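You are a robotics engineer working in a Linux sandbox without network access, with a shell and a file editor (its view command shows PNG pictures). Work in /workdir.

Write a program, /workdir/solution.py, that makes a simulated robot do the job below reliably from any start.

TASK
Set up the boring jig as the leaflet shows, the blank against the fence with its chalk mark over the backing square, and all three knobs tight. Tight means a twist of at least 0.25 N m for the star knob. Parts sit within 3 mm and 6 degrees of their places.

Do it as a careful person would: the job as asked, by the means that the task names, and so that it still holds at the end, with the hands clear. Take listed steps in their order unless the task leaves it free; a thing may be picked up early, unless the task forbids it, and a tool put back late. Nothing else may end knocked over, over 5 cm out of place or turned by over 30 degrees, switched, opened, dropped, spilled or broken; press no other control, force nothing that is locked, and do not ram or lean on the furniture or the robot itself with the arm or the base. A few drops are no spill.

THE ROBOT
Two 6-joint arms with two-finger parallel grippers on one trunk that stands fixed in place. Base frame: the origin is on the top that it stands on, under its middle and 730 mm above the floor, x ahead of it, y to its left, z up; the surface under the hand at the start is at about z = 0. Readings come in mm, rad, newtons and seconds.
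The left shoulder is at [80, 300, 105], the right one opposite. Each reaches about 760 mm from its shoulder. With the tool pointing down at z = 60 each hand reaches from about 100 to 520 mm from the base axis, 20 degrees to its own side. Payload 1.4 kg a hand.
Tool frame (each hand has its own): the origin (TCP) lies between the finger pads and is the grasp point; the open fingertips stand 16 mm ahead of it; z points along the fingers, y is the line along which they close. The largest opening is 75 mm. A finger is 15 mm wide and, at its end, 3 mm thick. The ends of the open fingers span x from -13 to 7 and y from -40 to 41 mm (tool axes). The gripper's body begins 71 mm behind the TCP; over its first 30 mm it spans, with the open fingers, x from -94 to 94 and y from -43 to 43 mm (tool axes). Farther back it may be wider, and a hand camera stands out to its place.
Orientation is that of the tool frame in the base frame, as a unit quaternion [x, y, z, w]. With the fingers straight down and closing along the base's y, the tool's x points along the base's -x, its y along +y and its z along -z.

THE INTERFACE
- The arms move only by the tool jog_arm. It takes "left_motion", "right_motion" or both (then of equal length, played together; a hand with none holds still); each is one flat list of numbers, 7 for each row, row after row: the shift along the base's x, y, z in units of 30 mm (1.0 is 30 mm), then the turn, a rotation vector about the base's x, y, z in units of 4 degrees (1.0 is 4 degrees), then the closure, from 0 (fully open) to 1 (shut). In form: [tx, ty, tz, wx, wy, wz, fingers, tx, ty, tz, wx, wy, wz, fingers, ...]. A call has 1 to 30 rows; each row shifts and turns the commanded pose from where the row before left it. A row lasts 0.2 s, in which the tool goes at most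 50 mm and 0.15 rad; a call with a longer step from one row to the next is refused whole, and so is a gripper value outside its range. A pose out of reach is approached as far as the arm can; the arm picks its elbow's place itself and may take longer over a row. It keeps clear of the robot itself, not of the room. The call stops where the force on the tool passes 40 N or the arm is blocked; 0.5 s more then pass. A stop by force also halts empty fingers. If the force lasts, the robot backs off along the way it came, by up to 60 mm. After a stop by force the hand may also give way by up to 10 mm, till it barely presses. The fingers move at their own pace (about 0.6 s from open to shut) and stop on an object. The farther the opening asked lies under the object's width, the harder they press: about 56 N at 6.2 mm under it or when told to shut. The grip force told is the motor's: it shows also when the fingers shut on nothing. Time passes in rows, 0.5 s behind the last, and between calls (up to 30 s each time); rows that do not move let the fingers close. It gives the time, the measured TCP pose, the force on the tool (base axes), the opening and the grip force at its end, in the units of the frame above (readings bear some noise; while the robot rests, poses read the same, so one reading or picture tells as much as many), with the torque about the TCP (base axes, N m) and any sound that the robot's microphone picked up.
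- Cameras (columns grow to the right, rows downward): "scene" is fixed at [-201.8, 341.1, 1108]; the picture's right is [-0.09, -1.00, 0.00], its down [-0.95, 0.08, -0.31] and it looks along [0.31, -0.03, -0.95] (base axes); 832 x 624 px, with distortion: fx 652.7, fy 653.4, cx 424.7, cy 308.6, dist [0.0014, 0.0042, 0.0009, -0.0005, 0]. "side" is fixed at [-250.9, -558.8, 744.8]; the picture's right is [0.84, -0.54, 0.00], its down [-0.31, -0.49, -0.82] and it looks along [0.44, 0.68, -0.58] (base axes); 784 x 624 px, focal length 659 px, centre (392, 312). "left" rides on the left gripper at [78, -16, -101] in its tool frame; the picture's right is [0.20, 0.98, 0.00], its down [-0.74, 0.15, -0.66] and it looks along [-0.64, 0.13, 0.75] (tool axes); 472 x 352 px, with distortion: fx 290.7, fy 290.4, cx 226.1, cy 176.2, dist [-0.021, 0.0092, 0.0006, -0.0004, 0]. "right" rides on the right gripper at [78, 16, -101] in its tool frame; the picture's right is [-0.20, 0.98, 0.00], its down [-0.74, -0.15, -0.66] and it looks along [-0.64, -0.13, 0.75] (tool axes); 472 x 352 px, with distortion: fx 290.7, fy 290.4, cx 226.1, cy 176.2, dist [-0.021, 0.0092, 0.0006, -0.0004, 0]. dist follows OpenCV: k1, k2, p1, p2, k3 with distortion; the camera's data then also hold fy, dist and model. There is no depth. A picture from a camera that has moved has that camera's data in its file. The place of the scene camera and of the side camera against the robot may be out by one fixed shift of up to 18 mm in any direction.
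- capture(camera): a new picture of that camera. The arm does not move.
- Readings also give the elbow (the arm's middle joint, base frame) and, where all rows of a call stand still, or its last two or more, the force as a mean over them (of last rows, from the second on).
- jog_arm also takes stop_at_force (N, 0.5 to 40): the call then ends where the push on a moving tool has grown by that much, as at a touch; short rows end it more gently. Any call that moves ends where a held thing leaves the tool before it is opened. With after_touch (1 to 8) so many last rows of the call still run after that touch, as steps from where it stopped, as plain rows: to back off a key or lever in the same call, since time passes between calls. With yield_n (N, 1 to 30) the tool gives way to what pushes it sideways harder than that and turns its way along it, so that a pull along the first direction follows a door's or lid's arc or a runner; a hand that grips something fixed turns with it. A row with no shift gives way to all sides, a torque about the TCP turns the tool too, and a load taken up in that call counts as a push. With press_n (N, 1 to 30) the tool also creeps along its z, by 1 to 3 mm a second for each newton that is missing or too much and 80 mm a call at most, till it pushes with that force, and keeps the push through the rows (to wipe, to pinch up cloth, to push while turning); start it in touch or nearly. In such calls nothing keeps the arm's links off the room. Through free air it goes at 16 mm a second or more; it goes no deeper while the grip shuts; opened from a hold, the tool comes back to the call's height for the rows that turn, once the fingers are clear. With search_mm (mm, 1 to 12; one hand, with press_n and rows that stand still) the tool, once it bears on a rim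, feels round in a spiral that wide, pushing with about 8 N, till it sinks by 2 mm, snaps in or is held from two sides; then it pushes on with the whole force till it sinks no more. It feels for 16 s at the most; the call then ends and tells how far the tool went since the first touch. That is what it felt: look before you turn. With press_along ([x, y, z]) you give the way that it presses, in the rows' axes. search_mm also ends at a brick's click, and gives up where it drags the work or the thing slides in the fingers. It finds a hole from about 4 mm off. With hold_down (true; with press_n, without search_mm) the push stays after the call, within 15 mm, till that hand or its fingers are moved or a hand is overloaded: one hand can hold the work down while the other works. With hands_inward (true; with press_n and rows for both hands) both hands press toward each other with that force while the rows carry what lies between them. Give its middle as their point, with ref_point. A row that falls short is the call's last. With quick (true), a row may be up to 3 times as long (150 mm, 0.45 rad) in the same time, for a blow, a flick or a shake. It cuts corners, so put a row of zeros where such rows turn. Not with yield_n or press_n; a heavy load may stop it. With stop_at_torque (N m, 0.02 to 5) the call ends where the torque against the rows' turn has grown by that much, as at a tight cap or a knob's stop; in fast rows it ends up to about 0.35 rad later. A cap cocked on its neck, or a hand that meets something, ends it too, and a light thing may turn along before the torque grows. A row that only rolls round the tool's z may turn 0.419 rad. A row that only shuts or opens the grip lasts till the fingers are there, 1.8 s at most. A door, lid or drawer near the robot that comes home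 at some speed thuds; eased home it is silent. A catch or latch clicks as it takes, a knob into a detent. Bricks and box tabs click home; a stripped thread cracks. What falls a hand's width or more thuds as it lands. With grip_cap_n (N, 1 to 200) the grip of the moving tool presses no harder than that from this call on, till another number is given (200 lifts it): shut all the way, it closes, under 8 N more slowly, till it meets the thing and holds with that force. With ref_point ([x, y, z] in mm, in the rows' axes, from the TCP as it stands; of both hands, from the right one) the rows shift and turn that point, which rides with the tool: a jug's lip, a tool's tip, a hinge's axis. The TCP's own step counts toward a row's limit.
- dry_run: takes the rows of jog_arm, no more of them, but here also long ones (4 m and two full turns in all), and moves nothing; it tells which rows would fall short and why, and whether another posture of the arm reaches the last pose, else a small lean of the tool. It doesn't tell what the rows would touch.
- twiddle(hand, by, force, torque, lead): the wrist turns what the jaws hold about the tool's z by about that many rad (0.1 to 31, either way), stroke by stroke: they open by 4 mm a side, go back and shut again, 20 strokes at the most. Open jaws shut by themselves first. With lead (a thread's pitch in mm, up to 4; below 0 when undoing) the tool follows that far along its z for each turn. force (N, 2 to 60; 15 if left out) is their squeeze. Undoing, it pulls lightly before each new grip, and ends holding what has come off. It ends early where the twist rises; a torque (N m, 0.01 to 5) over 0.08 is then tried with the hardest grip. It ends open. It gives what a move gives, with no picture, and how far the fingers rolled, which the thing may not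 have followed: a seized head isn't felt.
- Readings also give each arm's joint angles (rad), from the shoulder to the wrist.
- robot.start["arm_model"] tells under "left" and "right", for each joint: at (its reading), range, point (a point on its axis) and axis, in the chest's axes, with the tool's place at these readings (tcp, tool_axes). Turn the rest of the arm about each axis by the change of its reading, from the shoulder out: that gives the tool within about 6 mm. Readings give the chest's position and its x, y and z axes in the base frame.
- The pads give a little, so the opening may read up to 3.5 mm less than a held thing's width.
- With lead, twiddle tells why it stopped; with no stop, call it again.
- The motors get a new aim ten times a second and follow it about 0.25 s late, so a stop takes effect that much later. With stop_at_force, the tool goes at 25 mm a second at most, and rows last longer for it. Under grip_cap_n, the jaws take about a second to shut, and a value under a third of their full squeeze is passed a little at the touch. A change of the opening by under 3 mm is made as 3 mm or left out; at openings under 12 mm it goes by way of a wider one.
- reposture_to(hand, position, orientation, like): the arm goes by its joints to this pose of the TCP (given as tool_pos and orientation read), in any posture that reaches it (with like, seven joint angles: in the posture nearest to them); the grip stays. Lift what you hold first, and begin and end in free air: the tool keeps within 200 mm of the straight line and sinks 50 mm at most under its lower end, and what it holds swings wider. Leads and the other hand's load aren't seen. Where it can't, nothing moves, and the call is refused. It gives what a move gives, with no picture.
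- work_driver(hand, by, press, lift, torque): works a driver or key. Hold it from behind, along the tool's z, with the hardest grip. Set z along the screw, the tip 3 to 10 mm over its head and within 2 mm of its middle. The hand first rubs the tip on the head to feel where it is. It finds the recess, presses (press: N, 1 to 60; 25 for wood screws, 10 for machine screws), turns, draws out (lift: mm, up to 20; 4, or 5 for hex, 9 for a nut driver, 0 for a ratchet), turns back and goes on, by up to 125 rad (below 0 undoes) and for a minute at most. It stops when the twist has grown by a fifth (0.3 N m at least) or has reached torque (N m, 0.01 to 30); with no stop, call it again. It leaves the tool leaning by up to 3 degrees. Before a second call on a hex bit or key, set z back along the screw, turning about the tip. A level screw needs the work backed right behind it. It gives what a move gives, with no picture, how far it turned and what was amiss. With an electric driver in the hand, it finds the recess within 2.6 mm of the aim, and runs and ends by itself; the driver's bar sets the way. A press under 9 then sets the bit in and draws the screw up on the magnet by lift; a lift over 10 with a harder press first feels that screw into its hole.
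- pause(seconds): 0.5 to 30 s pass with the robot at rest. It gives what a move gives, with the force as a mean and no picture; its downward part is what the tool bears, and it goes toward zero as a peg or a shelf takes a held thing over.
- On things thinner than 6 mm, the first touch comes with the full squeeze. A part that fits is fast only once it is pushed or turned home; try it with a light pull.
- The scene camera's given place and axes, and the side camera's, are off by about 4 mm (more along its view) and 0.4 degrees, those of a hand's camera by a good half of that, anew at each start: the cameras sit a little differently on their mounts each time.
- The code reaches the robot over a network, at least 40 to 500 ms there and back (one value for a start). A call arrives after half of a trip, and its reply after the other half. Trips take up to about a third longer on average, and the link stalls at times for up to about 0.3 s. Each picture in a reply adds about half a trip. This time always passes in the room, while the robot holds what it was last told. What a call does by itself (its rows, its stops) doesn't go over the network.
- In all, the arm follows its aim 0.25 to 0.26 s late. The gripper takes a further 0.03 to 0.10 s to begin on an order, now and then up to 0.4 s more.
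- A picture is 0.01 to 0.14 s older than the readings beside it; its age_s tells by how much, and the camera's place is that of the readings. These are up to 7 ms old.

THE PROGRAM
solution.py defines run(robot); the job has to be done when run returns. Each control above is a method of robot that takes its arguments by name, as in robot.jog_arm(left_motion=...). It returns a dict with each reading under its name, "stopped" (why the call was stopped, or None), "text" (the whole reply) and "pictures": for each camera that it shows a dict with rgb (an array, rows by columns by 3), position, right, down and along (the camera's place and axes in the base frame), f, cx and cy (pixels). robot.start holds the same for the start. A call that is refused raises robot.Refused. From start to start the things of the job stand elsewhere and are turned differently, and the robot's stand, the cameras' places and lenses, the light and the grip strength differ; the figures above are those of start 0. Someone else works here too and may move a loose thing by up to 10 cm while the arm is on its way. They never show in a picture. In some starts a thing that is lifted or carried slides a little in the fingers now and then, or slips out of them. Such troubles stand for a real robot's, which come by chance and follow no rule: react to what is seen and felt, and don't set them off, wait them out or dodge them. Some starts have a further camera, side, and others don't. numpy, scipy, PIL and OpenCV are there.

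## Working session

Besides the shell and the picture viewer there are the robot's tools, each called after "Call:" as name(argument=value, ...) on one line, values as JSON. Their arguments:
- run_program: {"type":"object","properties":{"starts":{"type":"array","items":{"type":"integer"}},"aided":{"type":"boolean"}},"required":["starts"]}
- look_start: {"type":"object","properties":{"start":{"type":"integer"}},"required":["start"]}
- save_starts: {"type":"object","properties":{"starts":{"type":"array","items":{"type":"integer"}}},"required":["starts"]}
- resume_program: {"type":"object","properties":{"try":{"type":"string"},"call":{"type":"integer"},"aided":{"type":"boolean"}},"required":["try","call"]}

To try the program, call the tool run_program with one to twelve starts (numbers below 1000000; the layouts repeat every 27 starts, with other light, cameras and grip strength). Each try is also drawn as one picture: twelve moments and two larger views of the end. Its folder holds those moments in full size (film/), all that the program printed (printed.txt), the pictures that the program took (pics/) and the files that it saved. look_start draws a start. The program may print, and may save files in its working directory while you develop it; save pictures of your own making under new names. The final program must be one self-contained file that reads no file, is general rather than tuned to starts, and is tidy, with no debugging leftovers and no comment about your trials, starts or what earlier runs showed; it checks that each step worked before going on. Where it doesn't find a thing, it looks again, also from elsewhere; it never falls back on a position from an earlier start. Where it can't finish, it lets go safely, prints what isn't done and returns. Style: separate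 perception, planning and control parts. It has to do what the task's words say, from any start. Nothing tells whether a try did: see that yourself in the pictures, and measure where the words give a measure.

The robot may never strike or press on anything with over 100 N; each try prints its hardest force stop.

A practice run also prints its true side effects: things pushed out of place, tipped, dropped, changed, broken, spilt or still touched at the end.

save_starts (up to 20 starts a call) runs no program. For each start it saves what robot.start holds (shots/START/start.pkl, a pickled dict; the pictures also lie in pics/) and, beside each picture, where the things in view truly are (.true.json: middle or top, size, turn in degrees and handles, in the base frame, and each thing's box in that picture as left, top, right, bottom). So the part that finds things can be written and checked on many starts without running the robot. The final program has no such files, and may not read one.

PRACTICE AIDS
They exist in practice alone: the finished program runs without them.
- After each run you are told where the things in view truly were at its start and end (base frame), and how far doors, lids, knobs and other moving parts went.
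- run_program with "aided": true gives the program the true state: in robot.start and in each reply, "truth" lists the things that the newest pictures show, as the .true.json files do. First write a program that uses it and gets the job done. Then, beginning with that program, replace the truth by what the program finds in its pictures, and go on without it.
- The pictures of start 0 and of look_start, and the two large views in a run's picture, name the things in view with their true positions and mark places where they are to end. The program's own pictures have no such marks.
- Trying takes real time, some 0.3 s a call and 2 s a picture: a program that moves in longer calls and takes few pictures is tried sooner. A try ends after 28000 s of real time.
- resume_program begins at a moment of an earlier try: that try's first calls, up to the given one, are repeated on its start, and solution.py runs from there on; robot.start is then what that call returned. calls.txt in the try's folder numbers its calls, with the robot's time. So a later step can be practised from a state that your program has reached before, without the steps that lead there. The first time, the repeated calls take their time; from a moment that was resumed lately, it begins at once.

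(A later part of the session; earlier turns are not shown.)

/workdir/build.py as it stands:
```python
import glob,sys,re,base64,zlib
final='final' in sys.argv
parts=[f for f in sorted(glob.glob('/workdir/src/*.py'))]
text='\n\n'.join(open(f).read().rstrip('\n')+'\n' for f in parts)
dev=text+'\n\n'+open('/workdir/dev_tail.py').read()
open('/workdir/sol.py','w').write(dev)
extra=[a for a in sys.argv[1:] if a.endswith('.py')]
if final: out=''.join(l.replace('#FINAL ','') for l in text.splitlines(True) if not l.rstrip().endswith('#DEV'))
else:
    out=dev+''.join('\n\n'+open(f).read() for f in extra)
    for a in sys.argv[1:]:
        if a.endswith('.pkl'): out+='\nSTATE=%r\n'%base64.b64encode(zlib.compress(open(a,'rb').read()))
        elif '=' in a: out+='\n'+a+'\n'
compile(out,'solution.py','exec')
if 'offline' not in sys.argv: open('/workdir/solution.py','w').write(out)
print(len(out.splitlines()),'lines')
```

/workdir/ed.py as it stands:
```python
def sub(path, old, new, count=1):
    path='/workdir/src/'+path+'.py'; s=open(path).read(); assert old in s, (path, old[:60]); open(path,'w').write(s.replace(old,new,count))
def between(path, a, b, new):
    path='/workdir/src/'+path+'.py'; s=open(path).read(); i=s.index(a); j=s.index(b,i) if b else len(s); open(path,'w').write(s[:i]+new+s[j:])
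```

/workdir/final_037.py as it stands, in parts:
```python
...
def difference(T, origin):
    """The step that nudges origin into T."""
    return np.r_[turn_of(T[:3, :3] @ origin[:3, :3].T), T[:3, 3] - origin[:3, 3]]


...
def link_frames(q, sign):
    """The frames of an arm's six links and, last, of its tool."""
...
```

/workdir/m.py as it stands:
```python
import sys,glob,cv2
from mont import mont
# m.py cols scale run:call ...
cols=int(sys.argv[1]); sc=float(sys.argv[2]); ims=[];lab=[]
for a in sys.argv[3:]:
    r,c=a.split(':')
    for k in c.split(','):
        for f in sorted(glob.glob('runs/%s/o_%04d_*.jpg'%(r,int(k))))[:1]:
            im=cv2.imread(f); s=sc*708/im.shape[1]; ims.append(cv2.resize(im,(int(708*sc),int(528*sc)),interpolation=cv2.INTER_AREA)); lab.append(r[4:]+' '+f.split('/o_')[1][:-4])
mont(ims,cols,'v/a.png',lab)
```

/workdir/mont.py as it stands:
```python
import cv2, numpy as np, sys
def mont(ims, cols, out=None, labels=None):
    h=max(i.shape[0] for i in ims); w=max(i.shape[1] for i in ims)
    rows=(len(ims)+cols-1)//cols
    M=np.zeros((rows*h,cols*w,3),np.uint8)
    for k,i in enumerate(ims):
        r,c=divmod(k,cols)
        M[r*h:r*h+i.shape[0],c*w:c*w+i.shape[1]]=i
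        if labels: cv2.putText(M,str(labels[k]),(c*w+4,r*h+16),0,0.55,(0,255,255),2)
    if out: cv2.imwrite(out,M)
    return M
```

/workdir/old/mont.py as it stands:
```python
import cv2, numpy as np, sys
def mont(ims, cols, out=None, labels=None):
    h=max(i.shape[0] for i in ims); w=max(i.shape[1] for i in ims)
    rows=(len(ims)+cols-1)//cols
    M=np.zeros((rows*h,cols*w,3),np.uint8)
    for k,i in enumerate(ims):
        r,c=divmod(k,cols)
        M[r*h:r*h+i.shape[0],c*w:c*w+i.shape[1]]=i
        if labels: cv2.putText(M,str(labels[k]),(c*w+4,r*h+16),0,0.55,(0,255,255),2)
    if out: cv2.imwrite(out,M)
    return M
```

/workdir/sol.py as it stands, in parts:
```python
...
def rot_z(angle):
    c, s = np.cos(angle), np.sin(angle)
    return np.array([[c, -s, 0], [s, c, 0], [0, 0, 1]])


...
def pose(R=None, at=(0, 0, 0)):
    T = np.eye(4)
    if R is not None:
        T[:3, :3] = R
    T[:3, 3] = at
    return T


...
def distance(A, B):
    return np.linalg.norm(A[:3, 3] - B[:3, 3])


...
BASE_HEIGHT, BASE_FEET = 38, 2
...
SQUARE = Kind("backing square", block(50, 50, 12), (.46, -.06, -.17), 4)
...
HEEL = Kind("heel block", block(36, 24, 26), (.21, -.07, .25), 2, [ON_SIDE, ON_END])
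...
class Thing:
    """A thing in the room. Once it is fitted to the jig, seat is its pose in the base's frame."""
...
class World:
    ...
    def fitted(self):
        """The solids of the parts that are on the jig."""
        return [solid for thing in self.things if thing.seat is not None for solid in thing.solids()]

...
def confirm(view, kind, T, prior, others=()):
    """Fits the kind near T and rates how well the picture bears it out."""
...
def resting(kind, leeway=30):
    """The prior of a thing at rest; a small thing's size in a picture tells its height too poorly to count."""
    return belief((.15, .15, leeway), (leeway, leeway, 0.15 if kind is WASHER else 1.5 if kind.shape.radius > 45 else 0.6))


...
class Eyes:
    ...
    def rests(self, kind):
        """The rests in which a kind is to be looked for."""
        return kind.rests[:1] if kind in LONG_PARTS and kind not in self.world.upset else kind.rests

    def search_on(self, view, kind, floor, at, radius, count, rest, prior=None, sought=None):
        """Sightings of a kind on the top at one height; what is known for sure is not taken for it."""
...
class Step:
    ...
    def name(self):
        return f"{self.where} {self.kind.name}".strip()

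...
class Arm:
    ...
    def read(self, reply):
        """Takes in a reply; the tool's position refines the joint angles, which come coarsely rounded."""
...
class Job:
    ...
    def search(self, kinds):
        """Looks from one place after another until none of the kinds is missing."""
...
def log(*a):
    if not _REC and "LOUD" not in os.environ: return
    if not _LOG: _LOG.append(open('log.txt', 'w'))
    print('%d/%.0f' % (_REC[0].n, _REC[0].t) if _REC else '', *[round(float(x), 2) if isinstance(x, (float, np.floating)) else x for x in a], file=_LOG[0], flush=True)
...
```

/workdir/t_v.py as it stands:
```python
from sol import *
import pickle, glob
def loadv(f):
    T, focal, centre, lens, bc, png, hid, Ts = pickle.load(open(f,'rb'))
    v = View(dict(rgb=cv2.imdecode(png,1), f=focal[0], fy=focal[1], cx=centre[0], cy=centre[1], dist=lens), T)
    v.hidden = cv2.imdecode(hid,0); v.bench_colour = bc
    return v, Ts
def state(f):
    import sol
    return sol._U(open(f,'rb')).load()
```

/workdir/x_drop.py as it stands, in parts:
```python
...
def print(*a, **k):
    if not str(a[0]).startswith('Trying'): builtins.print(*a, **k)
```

```bash
cd /workdir; sed -n 1,75p runs/038_start277/log.txt | grep -v "settle\|travel" | cut -c1-170 | tail -48; sed -n '/65\/136 TROUBLE/,/STEP fence/p' runs/038_start277/log.txt | grep -v "settle\|travel" | cut -c1-170| head -50; python3 m.py 3 0.62 038_start277:54,56,58,61,63,65
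```

```text
19/50   calibration view 3 0.57 386 [278.21 450.98  39.06   0.15  -0.19 -90.21]
19/50 calibrate 4 [1.5 1.5 0.7 0.6] [0.3 0.8 0.  0.2 0.7 1.8] [-0.03 -0.89] [-0.1  0.1  0.8]
19/50   calibration view 4 0.68 711 [278.2  451.4   37.95  -0.28   0.   -89.89]
19/50 calibrate 5 [1.8 1.4 1.  0.9 1.2] [0.3 0.7 0.2 0.1 0.8 1.8] [-0.02 -0.93] [-0.1  0.1  1.1]
19/50   calibration view 5 0.64 546 [278.05 450.07  38.06   0.11   0.13 -90.29]
19/50 calibrate 6 [1.5 1.7 1.1 1.3 1.4 1.9] [0.4 0.6 0.3 0.2 0.8 2. ] [-0.06 -0.91] [-0.1  0.1  1.3]
19/50   calibration view 6 0.61 548 [277.19 450.42  37.8   -0.17   0.25 -89.95]
19/50 calibrate 7 [1.5 2.  0.9 1.3 1.4 1.9 0.8] [0.3 0.5 0.2 0.3 0.9 2. ] [-0.15 -0.91] [-0.1  0.1  1.7]
19/50   calibration view 7 0.66 467 [277.67 450.92  38.08  -0.09   0.29 -89.92]
19/50 calibrate 8 [1.7 1.9 0.8 1.5 1.4 2.  0.8 1.1] [0.3 0.5 0.2 0.4 0.9 1.9] [-0.14 -0.98] [-0.1  0.1  1.7]
19/50   calibration view 8 0.59 556 [278.05 450.7   36.08   0.45  -0.21 -89.74]
19/50 calibrate 9 [1.8 1.8 1.  1.6 1.4 2.2 1.  1.1 3.3] [0.3 0.6 0.2 0.4 0.8 1.9] [-0.11 -0.96] [-0.1  0.1  1.4]
22/60 survey [('base', 277, 450, 38, 1.0), ('aflet', 596, 439, 138, 1.0), ('board', 341, 695, 7, 1.0), ('blank', 377, 75, 10, 1.09), ('older', 206, 685, 10, 1.12), ('p ba
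22/60 STEP backing square
24/80   examine backing square [0.78 0.45 0.86 0.77 0.45 0.86] [ 1.1   0.53 -0.55 -0.04 -0.05  0.04]
25/80     dry run left hand would fall short: row 7, 8, 9 (row 7: the arm would meet the robot's body; short
26/80     dry run left hand would fall short: row 7, 8, 9 (row 7: the arm would meet the robot's body; short
27/80     dry run left hand would fall short: row 7, 8, 9 (row 7: the arm would meet the robot's body; short
28/80     dry run every row is in reach
29/80     dry run every row is in reach
30/80     dry run left hand would fall short: row 7, 8, 9 (row 7: the arm would meet the robot's body; short
31/80     dry run left hand would fall short: row 7, 8, 9 (row 7: the arm would meet the robot's body; short
32/80     dry run left hand would fall short: row 7, 8, 9 (row 7: the arm would meet the robot's body; short
33/80     dry run every row is in reach
34/80     dry run left hand would fall short: row 7, 8, 9 (row 7: the arm would meet the robot's body; short
35/80     dry run every row is in reach
36/80     dry run every row is in reach
37/80     dry run every row is in reach
37/80  plan left -24 2.42 65 False 0.0 [103. -48.   6.]
39/88   examine backing square [0.78 0.45 0.84 0.78 0.45 0.84] [-0.1  -0.3   0.31  0.05  0.05  0.1 ]
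42/94     creep [-0.21  0.49 -1.02] [-0.2  0.2  0.2]
43/95     gripped 49.0 50 59.8
46/102   in hand 0.35 131 [ 0.34 -0.   -0.  ] [ 0.09  0.14 -0.04]
46/102   or slid 0.4 130 [ 0.98  0.01 -0.43] [ 0.11 -2.77 -0.06]
47/106     lower [-0.17  0.15  3.38] [ 0.6  0.7 -0.1]
48/108     lower [ 0.54  0.03 -0.33] [0.5 1.2 2.1]
54/116   examine backing square [0.5  0.56 0.35 0.5  0.56 0.35] [ 0.96  0.09  0.1   0.01 -0.05 -0.04]
54/116  plan left 0 2.55 59 True 12.0 [-30.  10.  -6.]
56/120   examine backing square [0.25 0.46 0.21 0.25 0.46 0.21] [-0.25  1.56 -1.43 -0.01 -0.03  0.21]
56/120   examine backing square [0.25 0.46 0.21 0.25 0.46 0.21] [-0.25  1.56 -1.43 -0.01 -0.03  0.21]
56/120 TROUBLE the backing square is not under the hand 
58/125   examine backing square [0.51 0.57 0.34 0.51 0.57 0.34] [-0.22 -0.22 -0.12  0.   -0.05 -0.22]
59/125     dry run every row is in reach
59/125  plan left 0 2.69 59 True 12.0 [-30.  10.  -6.]
61/128   examine backing square [0.37 0.45 0.31 0.37 0.45 0.31] [ 0.45  0.21 -0.53 -0.01  0.01  0.21]
61/128   examine backing square [0.37 0.45 0.31 0.37 0.45 0.31] [ 0.45  0.21 -0.53 -0.01  0.01  0.21]
61/128 TROUBLE the backing square is not under the hand 
63/131   examine backing square [0.38 0.44 0.34 0.38 0.43 0.34] [ 0.22  0.36 -0.29  0.01 -0.03  0.28]
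65/136 TROUBLE the backing square is not where it was 
67/140   search ['backing square']
68/140   search []
70/147     rest [0. 0. 1.] [  0.49   0.54   0.35 230.65 347.4   43.92   0.     0.     1.  ]
70/147   examine backing square [0.49 0.54 0.35 0.48 0.54 0.34] [ 0.63  0.32 -0.01 -0.01 -0.04 -0.68]
70/147  plan left 0 2.85 59 True 12.0 [-30.  10.  -6.]
72/153     rest [0. 0. 1.] [  0.39   0.55   0.27 230.27 346.42  42.97   0.    -0.     1.  ]
72/153   examine backing square [0.39 0.55 0.27 0.39 0.55 0.27] [-0.38 -0.98 -0.95 -0.04  0.01 -0.07]
75/159     creep [-0.68 -0.71 -0.09] [ 0.3 -0.2  1.1]
76/160     gripped 49.0 50 59.9
80/170   base 0.66 0.7 493 [ 0.29  0.29  0.01  0.12 -0.   -0.  ]
80/170   in hand 0.6 120 [0.3  0.06 0.48] [ 0.27 -0.46 -0.16]
82/176     gauge [-0.26  0.23 -2.19] [-0.2 -0.2  2.1]
85/178   base 0.65 0.69 483 [ 0.08 -0.28 -0.16  0.15  0.01 -0.09]
88/185     peck (0, 0, 0) [-0.55 -0.15 -7.73] [ 0.7  0.8 -0.5]
89/188     lower [ 0.1   0.61 -0.04] [0.6 0.4 1.8]
94/192   base 0.62 0.69 597 [-0.5   0.4   0.17  0.16  0.02  0.01]
94/192   seen backing square 0.5 136 [-0.53 -0.62  0.68] free 0.7 [-0.4  -0.68  1.36] [ 1.64 -1.25 -0.63]
94/192 STEP fence
```

View /workdir/v/a.png

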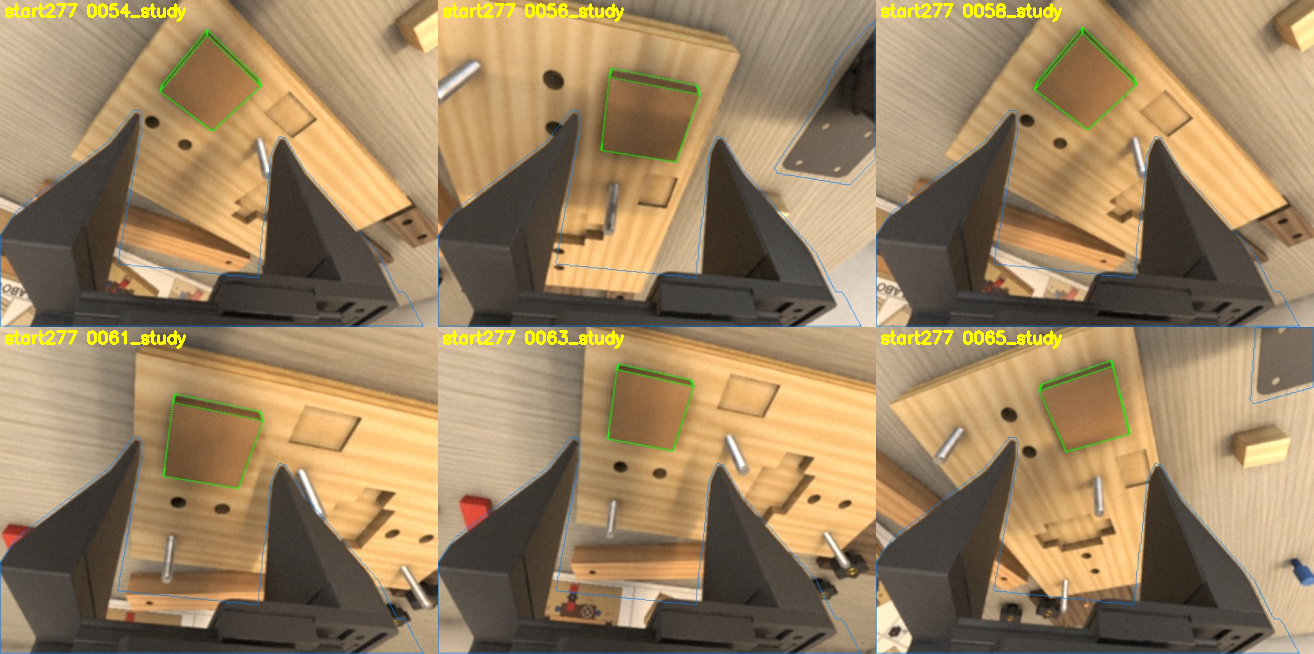

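```bash
cd /workdir; grep -v "#DEV" src/B_job.py; sed -n '/def attitudes/,/def in_hand/p' src/7_eyes.py | grep -v "#DEV"
```

```text
# ======================================================================================
# Control: the job
# ======================================================================================

class Job:
    """Works through the leaflet."""
    ATTEMPTS = 7
    SPOTS = ((-190, 0), (-190, -170), (-190, 170), (0, 260), (190, 260), (160, 0), (0, 0), (0, -280), (160, -280),
             (-190, -340), (-190, 340), (0, 420))  # about the base

    def __init__(self, robot):
        self.hands = Hands(robot)
        self.world, self.eyes, self.planner = self.hands.world, self.hands.eyes, self.hands.planner
        self.steps = leaflet_steps()
        self.parts = {}  # by step, the part that was last brought to it
        self.done = 0

    def first_views(self):
        """The views of the fixed cameras that show the base; if none does, the arms are moved out of their way."""
        eyes, world = self.eyes, self.world
        for inward in (None, False, True):
            for arm in self.hands.arms if inward is not None else ():
                self.hands.park(arm, inward)
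            views = []
            for camera in eyes.fixed_cameras:
                view = eyes.fixed_view(camera, self.hands.robot.start["pictures"][camera] if inward is None else None)
                seen = eyes.base_in(view, world.base and world.base.T)
                if seen is not None:
                    if world.base is None:
                        world.set_base(levelled(seen, BASE_HEIGHT))
                    eyes.register(camera, view, seen)
                    views.append(view)
            if views:
                return views
        raise Trouble("the base is not to be seen")

    def survey(self):
        """Finds the base, the leaflet and all parts, and calibrates the nearer arm."""
        eyes, world = self.eyes, self.world
        views = self.first_views()
        eyes.find_leaflet(views)
        for view in views:
            eyes.scan(view, eyes.missing())
        arm = min(self.hands.arms, key=lambda arm: np.linalg.norm(shoulder(arm.sign) - world.base.T[:3, 3] - (0, 60, 0)))
        self.persist(self.hands.prepare, arm)
        for view, _, _ in itertools.islice(self.outlooks(), len(views)):
            eyes.scan(view, STOCK)
        self.search([kind for kind in STOCK if kind is not HOLDER])

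    def outlooks(self):
        """Views in which to seek, as (view, middle, radius).

        The fixed cameras come first. Then the hands look at what was glimpsed, at what no view has shown yet, and all round.
        """
        base, blind = self.world.base.T[:3, 3], self.world.bare_places()
        for inward in (False, True):
            for arm in self.hands.arms:
                if abs(shoulder(arm.sign)[1] - base[1]) < 520:
                    with contextlib.suppress(Trouble):
                        self.hands.park(arm, inward)
            for camera in self.eyes.corrections:
                view = self.eyes.fixed_view(camera)
                blind = self.eyes.unseen(view, blind)
                yield view, None, (310, 480)
        hints = self.eyes.hints()
        spots = [base + (*spot, -BASE_HEIGHT) for spot in self.SPOTS]
        for looks in itertools.count():
            crowding = (np.linalg.norm(blind[:, None] - blind, axis=2) < 70).sum(1)
            if not hints and len(blind) and looks < 14:
                place = blind[crowding.argmax()]
            elif hints or spots:
                place = (hints or spots).pop(0)
            else:
                return
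            blind = blind[np.linalg.norm(blind - place, axis=1) > 40]
            with contextlib.suppress(Trouble):
                for view in itertools.islice(self.hands.views_of(place), 1):
                    near = np.abs(blind - place).max(1) < 130
                    blind = np.vstack([blind[~near], self.eyes.unseen(view, blind[near])])
                    yield view, place, 150

    def search(self, kinds):
        """Looks from one place after another until none of the kinds is missing."""
        def lacking():
            return [kind for kind in self.eyes.missing() if kind in kinds]

        self.eyes.glimpses.clear()
        for view, middle, radius in self.outlooks() if lacking() else ():
            self.eyes.scan(view, self.eyes.missing(), middle, radius)
            self.eyes.scan(view, lacking(), middle, radius, thorough=True)
            if not lacking():
                return

    def choose(self, kind):
        """The loose thing of a kind that promises the least trouble; one that has gone astray comes first."""
        if not self.world.loose(kind) or kind in self.world.upset:
            self.search([kind])
        if not self.world.loose(kind):
            raise Trouble(f"no {kind.name} is to be seen")
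        thing = max(self.world.loose(kind), key=lambda t: t.astray + t.T[2, 2] + t.merit / 10 - 0.4 * t.attempts)
        thing.attempts += 1
        return thing

    def bring(self, step):
        """Takes a part to its seat, by way of pushes and stopovers if one grasp does not do; gives the arm that did it."""
        hands = self.hands
        thing = self.parts[step] = self.choose(step.kind)
        for _ in range(8):
            hands.inspect(thing)
            seat = self.world.base.T @ step.seat
            if thing.astray and step.kind is WASHER and distance(thing.T, seat) < 3:  # it has fallen onto its stud
                thing.T, thing.seat, thing.astray = seat, step.seat, False
                return self.planner.nearest_arm(thing)
            move = self.planner.next_move(thing, step) or self.planner.haul(thing)
            if move is None:
                raise Trouble(f"no grasp reaches the {step.kind.name}")
            if hands.prepare(move.arm):
                continue
            if isinstance(move, Push):
                hands.push(thing, move)
                continue
            hands.carry(thing, move, to_seat=move.step is step)
            if thing.seat is not None:
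                return move.arm
        raise Trouble(f"the {step.kind.name} does not get to its place")

    def fit(self, step):
        """Does what is left of a step, and checks it by the twist of a knob or else by sight."""
        part = self.parts.get(step)
        if step.kind is BLANK and part and part.seat is None and in_place(part.T, self.world.base.T @ step.seat, 14, 8):
            part.seat = inverse(self.world.base.T) @ levelled(part.T, BASE_HEIGHT + step.seat[2, 3])
        arm = self.bring(step) if part is None or part.seat is None else self.planner.nearest_arm(part)
        part = self.parts[step]
        if step.kind is KNOB:
            self.hands.tighten(part, step.seat)
        elif step.kind is BLANK:
            self.hands.push_home(part, step.seat)
        else:
            self.hands.check(arm, part)

    def persist(self, action, subject):
        """Does something, anew after a trouble."""
        for attempts_left in reversed(range(self.ATTEMPTS)):
            try:
                return action(subject)
            except (Trouble, ValueError, cv2.error) as trouble:  # the last two come of fits to an unfit picture
                if not attempts_left:
                    raise
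                print(f"Trying again: {trouble}.")

    def work(self):
        #FINAL self.survey()
        for step in self.steps[self.done:]:
            self.planner.shunned.clear()
            self.persist(self.fit, step)
            self.done += 1

    def clear_hands(self):
        for arm in self.hands.arms:
            with contextlib.suppress(Trouble):
                self.hands.open_wide(arm)
                if arm.model.calibrated:
                    self.hands.park(arm)


def run(robot):
    job = Job(robot)
    try:
        job.work()
        print("The jig is set up.")
    except Exception as trouble:
        print(f"Stopped: {trouble}. Not done: {', '.join(step.name for step in job.steps[job.done:])}.")
    finally:
        job.clear_hands()
    def attitudes(self, kind):
        """The ways in which a loose thing may lie, as (rest, prior); a long part that fell may lean on something."""
        prior = belief((12, 12, 30), (30, 30, 2)) if kind is KNOB else resting(kind)
        leans = [kind.set_down(rot_y(slope * DEG)) for slope in (8, 17, 28, 42, 60)]
        return [(rest, prior) for rest in self.rests(kind)] + [
            (lean, belief((10, 10, 30), (30, 30, 5))) for lean in leans
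            if kind in LONG_PARTS and kind in self.world.upset and lean[1] < 55]

    def examine(self, view, thing, radius):
        """The best sighting of a loose thing near where it is thought to be, however it lies, or None."""
        kind, at, fitted = thing.kind, thing.T[:3, 3], self.world.fitted()

        def rank(seen):
            upright = kind in (*LONG_PARTS, HEEL) and seen.T[2, 2] > 0.999  # a block looks much the same on its side
            return -seen.merit - 0.1 * (abs(seen.T[2, 3] - at[2]) < 4) - 0.1 * upright

        floors, attitudes = self.world.floors(at, radius), self.attitudes(kind)
        if kind is WASHER and BOARD_TOP in floors:
            floors = [COLLAR_TOP] + floors
        alike = [thing.T, thing.T @ pose(rot_z(np.pi))] if kind is BLANK else [thing.T]
        found, rivals = [], [confirm(view, kind, T, attitudes[0][1], fitted) for T in alike]
        for rest, prior in attitudes:
            for floor in floors:
                sightings = self.search_on(view, kind, floor, at, radius, 1 + (radius > 40), rest, prior, thing)
                rivals += [seen for seen in sightings if set(self.world.known_at(kind, seen.T)) <= {thing}]
            if rivals and kind in LONG_PARTS:
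                best = min(rivals, key=rank)
                if kind is FENCE and kind in self.world.upset and best.support < 0.5:  # its wood is much like the base's
                    T = best_edged(view.without(self.world.jig()), kind, crosswise(best.T), thing.T, fitted)
                    best = min(best, confirm(view, kind, T, prior, fitted), key=rank)
                T = best_edged(view, kind, lengthwise(kind, best.T), thing.T, fitted)
                rivals = [confirm(view, kind, T, prior, fitted)]
            found += [seen for seen in rivals if rest is kind.rests[0] or seen.T[2, 2] < 0.997]
            found, rivals = sorted(found, key=rank), []
            if found[0].merit > 0.85 and found[0].support > 0.6:
                break
        for seen in found:
            if seen.merit > 0.4 and seen.support > (0.3 if seen.contrast > 0.5 else 0.42):
                return seen
            if distance(seen.T, thing.T) < 8 and seen.support > 0.47 and seen.contrast > 0.1:  # as wood on wood is
                return seen
        return None

    def study(self, view, thing):
        """Updates a loose thing and its neighbours from a close view; tells whether the thing showed."""
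        sighting = self.examine(view, thing, 18) or self.examine(view, thing, 110)
        if sighting is None:
            return False
        thing.T = tidied(thing.kind, sighting.T)
        for other in self.world.things:
            if (other is not thing and other.seat is None and other.kind in STOCK
                    and min(solid.gap(apply(thing.T, thing.kind.points)).min() for solid in other.solids()) < 45):
                sighting = self.examine(view, other, 14)
                if sighting and sighting.support > 0.56:
                    stayed = in_place(nearest_alike(other.kind, sighting.T, other.T), other.T, 15, 15)
                    other.T = tidied(other.kind, sighting.T) if sighting.share > (0.3 if stayed else 0.75) else other.T
        return True

    def in_hand(self, view, arm):
```

```bash
cd /workdir; sed -n '/^class Sighting/,/^def detect/p' src/7_eyes.py | grep -v "#DEV"; sed -n 1,40p t_drop.py; grep -n "def merit" -A6 src/*.py; ls runs | grep -c .; du -sh runs; df -h /workdir | tail -1
```

```text
import glob,re,sys
for f in sorted(glob.glob('runs/%s_*/log.txt'%sys.argv[1])):
    steps=[]
    for l in open(f):
        if ' STEP ' in l: steps.append([l.split()[0].split('/')[0]+' '+l.split('STEP')[1].strip(),'',[],False])
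        elif not steps: continue
        elif ' DROP ' in l: steps[-1][1]=l.split()[0].split('/')[0]+' '+l[l.index('['):].strip()
        elif 'TROUBLE' in l and 'slipped' not in l: steps[-1][2].append(l.split('/')[0]+':'+re.sub('the |is ','',l.split('TROUBLE')[1].strip())[-22:])
        elif 'FAILED' in l: steps[-1][3]=True
    for s in steps:
        if s[3] or (len(s[2])>1 and len(sys.argv)>2): print(f[9:-8],'FAIL' if s[3] else 'ok',s[0],'| drop',s[1],'|',' '.join(s[2]))
152
7.1G	runs
/dev/vda        252G  9.0G   73G  12% /
```

```bash
cd /workdir; grep -n "class Sighting" -A28 solution.py; grep -n "^def confirm" -A18 solution.py; cat t_up.py | head -50
```

```text
840:class Sighting:
841-    """A thing as one picture shows it; merit runs from 0 (not there) to about 1."""
842-    T: np.ndarray
843-    merit: float
844-    support: float
845-    contrast: float
846-    share: float
847-
848-
849-def confirm(view, kind, T, prior, others=()):
850-    """Fits the kind near T and rates how well the picture bears it out."""
851-    reach = np.clip(2 * search_cell(kind) * view.scale(T[:3, 3]), 3, 8)
852-    fit = fit_shape([view], kind.shape, T, prior, others, (reach, 0.7 * reach, 2.5, 2, 2))
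853-    contrast, share, area = colour_contrast(view, kind, fit.T, others)
854-    merit = fit.support / 0.7 * np.clip(contrast / 0.55, 0, 1.2) * min(1, 0.3 + 1.4 * max(share, area / 12000))
855-    return Sighting(fit.T, merit, fit.support, contrast, share)
856-
857-
858-def best_edged(view, kind, poses, expected, others=()):
859-    """That one of some poses at which most of the kind's edges show."""
860-    def evidence(T):
861-        _, uv, normals = visible_edges(view, kind.shape, T, others, 1)
862-        offsets, contrast = nearest_edges(view, uv, normals, 2) if len(uv) else np.zeros((2, 0))
863-        return (edge_trust(contrast) / (1 + (offsets / 1.2) ** 2) ** 2 - 0.35).sum() - 0.03 * distance(T, expected)
864-
865-    return max(poses, key=evidence)
866-
867-
868-def lengthwise(kind, T):
849:def confirm(view, kind, T, prior, others=()):
850-    """Fits the kind near T and rates how well the picture bears it out."""
851-    reach = np.clip(2 * search_cell(kind) * view.scale(T[:3, 3]), 3, 8)
852-    fit = fit_shape([view], kind.shape, T, prior, others, (reach, 0.7 * reach, 2.5, 2, 2))
853-    contrast, share, area = colour_contrast(view, kind, fit.T, others)
854-    merit = fit.support / 0.7 * np.clip(contrast / 0.55, 0, 1.2) * min(1, 0.3 + 1.4 * max(share, area / 12000))
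855-    return Sighting(fit.T, merit, fit.support, contrast, share)
856-
857-
858-def best_edged(view, kind, poses, expected, others=()):
859-    """That one of some poses at which most of the kind's edges show."""
860-    def evidence(T):
861-        _, uv, normals = visible_edges(view, kind.shape, T, others, 1)
862-        offsets, contrast = nearest_edges(view, uv, normals, 2) if len(uv) else np.zeros((2, 0))
863-        return (edge_trust(contrast) / (1 + (offsets / 1.2) ** 2) ** 2 - 0.35).sum() - 0.03 * distance(T, expected)
864-
865-    return max(poses, key=evidence)
866-
867-
from t_ng import *
import os,sol
from mont import mont

CS=[(2,90,FENCE),(2,92,FENCE),(2,97,FENCE),(2,99,FENCE),(3,97,FENCE),(3,101,FENCE),(22,44,SQUARE),(22,46,SQUARE),(12,1000,BLANK),(12,1002,BLANK),(12,1007,BLANK),(12,1011,BLANK),(9,602,BAR),(9,604,BAR),(9,617,BAR),(24,668,BLANK),(24,670,BLANK),(24,672,BLANK),(24,828,BAR),(24,835,BAR)]
ims=[];lab=[]
for i,(s,c,k) in enumerate(CS):
    if len(sys.argv)>1 and str(i) not in sys.argv[1:]: continue
    h,th,v,st=case(s,c,k); h.world.upset={k}; t0=time.time()
    print(i,s,c,k.name,th.T[:3,3])
    seen=h.eyes.examine(v,th,18) or h.eyes.examine(v,th,110)
    print('   ->',seen and np.r_[seen.merit,seen.support,seen.contrast,seen.T[:3,3],seen.T[2,:3]],round(time.time()-t0,1))
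    ims.append(cv2.resize(overlay(v,[(k.shape,seen.T)] if seen else []),(354,264),interpolation=cv2.INTER_AREA)); lab.append('%d %d:%d'%(i,s,c))
mont(ims,4,'v/a.png',lab)
```

```bash
cd /workdir; cat t_ng.py | head -40; python3 build.py offline; grep -h "examine backing square\|examine heel" runs/03[0138]*/log.txt runs/02[2-5]*/log.txt | awk -F'[][]' '{split($1,a,"examine "); split($2,b," "); if (b[1]<0.6) print a[2], b[1],b[2],b[3]}' | sort -k1,1 -k4,4n | awk '{print}' | uniq | column -c 200 | head -50
```

```text
from t_v import *
import time,sys
Arm.may_reach=lambda s,a,q,o: Planner([s],None).clearance(s,q,o,GUARDED+MAST,floor=-100,other_arm=False)>-3
def case(start,call,kind,run='033'):
    r='runs/%s_start%d/'%(run,start)
    fs=[f for f in sorted(glob.glob(r+'state_*.pkl')) if int(f[-8:-4])<=call]
    d=state(fs[-1]); h=d['hands']; w=h.world
    w.upset=set()
    for a in h.arms: a.load=None
    v,Ts=loadv(glob.glob(r+'v_%04d_*.pkl'%call)[0])
    for t in w.things:
        for k in (FENCE,BAR,BLANK,KNOB,PIN,HEEL,WASHER,SQUARE): pass
    old=sorted(w.loose(kind),key=lambda t:distance(t.T,Ts[0]))
    if old and len(old)>=h.eyes.wanted(kind): w.forget(old[0])
    th=Thing(kind,tidied(kind,Ts[0])); w.things.append(th); h.planner.shunned=[]
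    return h,th,v,leaflet_steps()[d['done']]
def chain(h,th,st):
    pl,w=h.planner,h.world
    for k in range(5):
        t0=time.time(); p=pl.next_move(th,st) or pl.haul(th)
        if isinstance(p,Push): print('   push',p.arm.side,p.shift,round(time.time()-t0,1)); th.T=shifted(th.T,p.shift); continue
        print('  ',p and (p.arm.side,p.grasp.pitch,p.grasp.width,round(p.cost,1),p.step is st,p.step.seat[2,2].round(2),p.stop[2,2].round(2),(w.base.T@p.stop)[:3,3].round()),round(time.time()-t0,1))
        if not p or p.step is st: return bool(p)
        th.T=w.base.T@p.step.seat
CASES=[(15,795,KNOB),(22,635,KNOB),(24,389,KNOB),(24,868,KNOB),(4,995,KNOB),(12,1098,KNOB),(4,606,PIN),(14,595,PIN),(9,223,WASHER)]
if __name__=='__main__':
  for i,(s,c,k) in enumerate(CASES):
    if len(sys.argv)>1 and str(i) not in sys.argv[1:]: continue
    h,th,v,st=case(s,c,k)
    print(s,c,k.name,st.name,th.T[:3,3],th.T[:3,2],'base',h.world.base.T[:2,3],[a.model.calibrated for a in h.arms])
    chain(h,th,st)
2943 linesbash: column: command not found
```

```bash
cd /workdir; cat > t_fp.py <<'E'
from t_v import *
import sys,re
rng=np.random.default_rng(0)
runs=sorted(glob.glob('runs/031_*')+glob.glob('runs/038_*')+glob.glob('runs/030_*'))[int(sys.argv[1])::2]
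for r in runs:
    sts=sorted(glob.glob(r+'/state_*.pkl'))
    if not sts: continue
    for f in sorted(glob.glob(r+'/v_*_*.pkl')):
        call=int(re.search(r'v_(\d+)_',f).group(1))
        fs=[s for s in sts if int(s[-8:-4])<=call]
        if not fs: continue
        if not re.search('study|base|seen',f): continue
        if rng.random()>0.25: continue
        try: d=state(fs[-1])
        except Exception as e: break
        h=d['hands']; w=h.world
        if d['done']>8: break
        v,Ts=loadv(f)
        if v.rgb.shape[1]>500: continue
        for spot in ((-85,-48),(103,-48)):
            for kind in (SQUARE,HEEL):
                T=w.base.T@pose(rot_z(rng.uniform(0,6.28)),(*spot,kind.rests[0][1]))
                if any(distance(T,t)<60 and t[2,3]>40 for t in Ts if abs(t[2,3]-38)>2.5): continue
                if np.linalg.norm(v.T[:3,3]-T[:3,3])>330: continue
                best=None
                cands=[confirm(v,kind,T,resting(kind),w.fitted())]
                if cands[0].share<0.7: continue
                th=Thing(kind,T); 
                cands+=h.eyes.search_on(v,kind,BASE_HEIGHT,T[:3,3],18,1,kind.rests[0],resting(kind),th)
                for s in cands:
                    print(r[5:],call,kind.name[:4],spot[0],'%.2f %.2f %.2f d %.1f'%(s.merit,s.support,s.contrast,distance(s.T,T)),flush=True)
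E
(timeout 400 python3 t_fp.py 0 > o1.txt 2>&1 &) ; timeout 400 python3 t_fp.py 1 > o2.txt 2>&1; sleep 5; wc -l o1.txt o2.txt; cat o1.txt o2.txt | awk '$9<8 && $7>0.05' | sort -k6,6nr | head -25; echo; cat o1.txt o2.txt | awk '$9<8' | sort -k5,5nr | head -12
```

```text
 13 o1.txt
  8 o2.txt
 21 total
038_start276 496 back 103 0.04 0.19 0.07 d 1.4
031_start231 379 heel 103 0.10 0.13 0.28 d 1.8
030_start202 70 back -85 0.06 0.10 0.22 d 1.7
038_start276 496 heel 103 0.08 0.10 0.30 d 2.0
031_start231 379 back 103 0.05 0.07 0.25 d 0.7
030_start202 70 heel -85 0.03 0.06 0.22 d 0.6
031_start226 352 back -85 0.03 0.04 0.23 d 5.8
031_start226 352 heel -85 0.03 0.04 0.26 d 0.7
031_start228 52 heel -85 0.02 0.04 0.26 d 1.5
031_start222 401 back 103 0.02 0.03 0.24 d 0.5
031_start222 401 heel 103 0.02 0.03 0.24 d 1.1
031_start226 352 back -85 0.02 0.03 0.21 d 0.5

031_start231 379 heel 103 0.10 0.13 0.28 d 1.8
038_start276 496 heel 103 0.08 0.10 0.30 d 2.0
030_start202 70 back -85 0.06 0.10 0.22 d 1.7
031_start231 379 back 103 0.05 0.07 0.25 d 0.7
038_start276 496 back 103 0.04 0.19 0.07 d 1.4
030_start202 70 heel -85 0.03 0.06 0.22 d 0.6
031_start226 352 back -85 0.03 0.04 0.23 d 5.8
031_start226 352 heel -85 0.03 0.04 0.26 d 0.7
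031_start222 401 back 103 0.02 0.03 0.24 d 0.5
031_start222 401 heel 103 0.02 0.03 0.24 d 1.1
031_start226 352 back -85 0.02 0.03 0.21 d 0.5
031_start228 52 heel -85 0.02 0.04 0.26 d 1.5
```

```bash
cd /workdir; python3 - <<'E'
s=open('t_fp.py').read()
s=s.replace("for spot in ((-85,-48),(103,-48)):","for spot in [(rng.uniform(-125,125),rng.uniform(-70,20)) for _ in range(3)]:")
s=s.replace("rng.random()>0.25","rng.random()>0.5")
s=s.replace("kind.name[:4],spot[0]","kind.name[:4],'%d/%d/%d'%(*spot,d['done'])")
open('t_fp.py','w').write(s)
E
(timeout 500 python3 t_fp.py 0 > o1.txt 2>&1 &) ; timeout 500 python3 t_fp.py 1 > o2.txt 2>&1; sleep 15; wc -l o1.txt o2.txt; cat o1.txt o2.txt | awk '$9<8 && $7>0.1' | sort -k6,6nr | head -25; echo; cat o1.txt o2.txt | awk '$9<8' | sort -k5,5nr | head -12
```

```text
  88 o1.txt
  76 o2.txt
 164 total
031_start218 131 back -72/-33/1 0.20 0.25 0.31 d 2.4
030_start189 53 back -117/-58/1 0.18 0.24 0.29 d 6.2
031_start218 131 heel -72/-33/1 0.22 0.24 0.35 d 4.8
030_start189 53 back -117/-58/1 0.14 0.23 0.23 d 1.0
038_start276 496 heel 45/-45/7 0.17 0.22 0.30 d 1.0
031_start233 435 heel 33/-69/7 0.20 0.21 0.37 d 2.8
038_start280 359 heel -8/-18/7 0.13 0.21 0.24 d 1.5
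030_start194 259 heel -78/-9/5 0.17 0.19 0.33 d 2.4
030_start210 294 back 42/-69/6 0.13 0.19 0.26 d 0.5
031_start233 435 back 33/-69/7 0.12 0.18 0.26 d 0.6
030_start189 53 heel -117/-58/1 0.06 0.17 0.15 d 1.8
030_start202 470 heel 62/-62/7 0.14 0.17 0.33 d 1.3
030_start205 459 back 4/-31/8 0.05 0.17 0.11 d 3.0
030_start194 376 heel 92/-12/7 0.12 0.16 0.29 d 0.8
030_start194 382 back 77/-26/7 0.14 0.16 0.34 d 0.8
038_start277 54 heel -97/-54/0 0.18 0.16 0.42 d 1.7
030_start210 294 back -30/-59/6 0.13 0.15 0.34 d 1.1
038_start276 496 back 45/-45/7 0.06 0.15 0.16 d 3.7
038_start277 58 back 23/-51/0 0.07 0.15 0.19 d 2.8
038_start280 359 heel -8/-18/7 0.11 0.15 0.30 d 3.2
030_start194 376 heel 43/-41/7 0.09 0.14 0.24 d 0.8
030_start202 470 back 62/-62/7 0.10 0.14 0.26 d 1.1
030_start205 234 heel 17/-61/5 0.11 0.14 0.30 d 1.2
031_start233 137 heel -76/18/1 0.13 0.14 0.35 d 2.3
038_start276 496 back 63/-44/7 0.05 0.14 0.13 d 0.5

031_start218 131 heel -72/-33/1 0.22 0.24 0.35 d 4.8
031_start218 131 back -72/-33/1 0.20 0.25 0.31 d 2.4
031_start233 435 heel 33/-69/7 0.20 0.21 0.37 d 2.8
030_start189 53 back -117/-58/1 0.18 0.24 0.29 d 6.2
038_start277 54 heel -97/-54/0 0.18 0.16 0.42 d 1.7
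030_start194 259 heel -78/-9/5 0.17 0.19 0.33 d 2.4
038_start276 496 heel 45/-45/7 0.17 0.22 0.30 d 1.0
030_start189 53 back -117/-58/1 0.14 0.23 0.23 d 1.0
030_start194 382 back 77/-26/7 0.14 0.16 0.34 d 0.8
030_start202 470 heel 62/-62/7 0.14 0.17 0.33 d 1.3
030_start212 52 heel -69/-1/1 0.14 0.13 0.42 d 1.6
030_start210 294 back -30/-59/6 0.13 0.15 0.34 d 1.1
```

```bash
cd /workdir; python3 - <<'E'
from ed import sub
sub('7_eyes', '''        for seen in found:
            if seen.merit > 0.4''', '''        faint = 0.36 if kind in (SQUARE, HEEL) else 0.47  # wood on wood shows weak edges
        for seen in found:
            if seen.merit > 0.4''')
sub('7_eyes', '''seen.support > 0.47 and seen.contrast > 0.1:  # as wood on wood is''', '''seen.support > faint and seen.contrast > 0.1:''')
sub('9_arm', '''        """Sends the arm through joint poses, one to a row; tells whether it ran to the end."""
''', '''        """Sends the arm through joint poses, one to a row; tells whether it ran to the end."""
        step = difference(link_frames(path[0], self.sign)[6], self.aim)
        if np.linalg.norm(step[3:]) > 45 or np.linalg.norm(step[:3]) > 0.145:  # too far for one row
            path = [(self.aim_joints + path[0]) / 2, *path]
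            log('   LONG ROW', step)  #DEV
''')
E
grep -n "\.play(" src/*.py | cut -c1-170; python3 build.py
```

```text
src/9_arm.py:121:        done = self.play(path[:-1] + [path[-1] + self.SHAKE * (-1) ** k * (1 - k / 6) for k in range(7)])
src/9_arm.py:178:        return self.play(self.line(T, pace), **options)
src/9_arm.py:210:            self.play(self.aims([aim]))
src/9_arm.py:225:            self.play([self.aim_joints])
src/A_skills.py:273:                arm.play(arm.aims(swung(shifted(touch(), -UP * 4), (self.world.base.T @ plan.stop)[:3, 3], angle)
src/A_skills.py:457:        done = self.arm.play(self.arm.aims(poses), **options)
2948 lines
```

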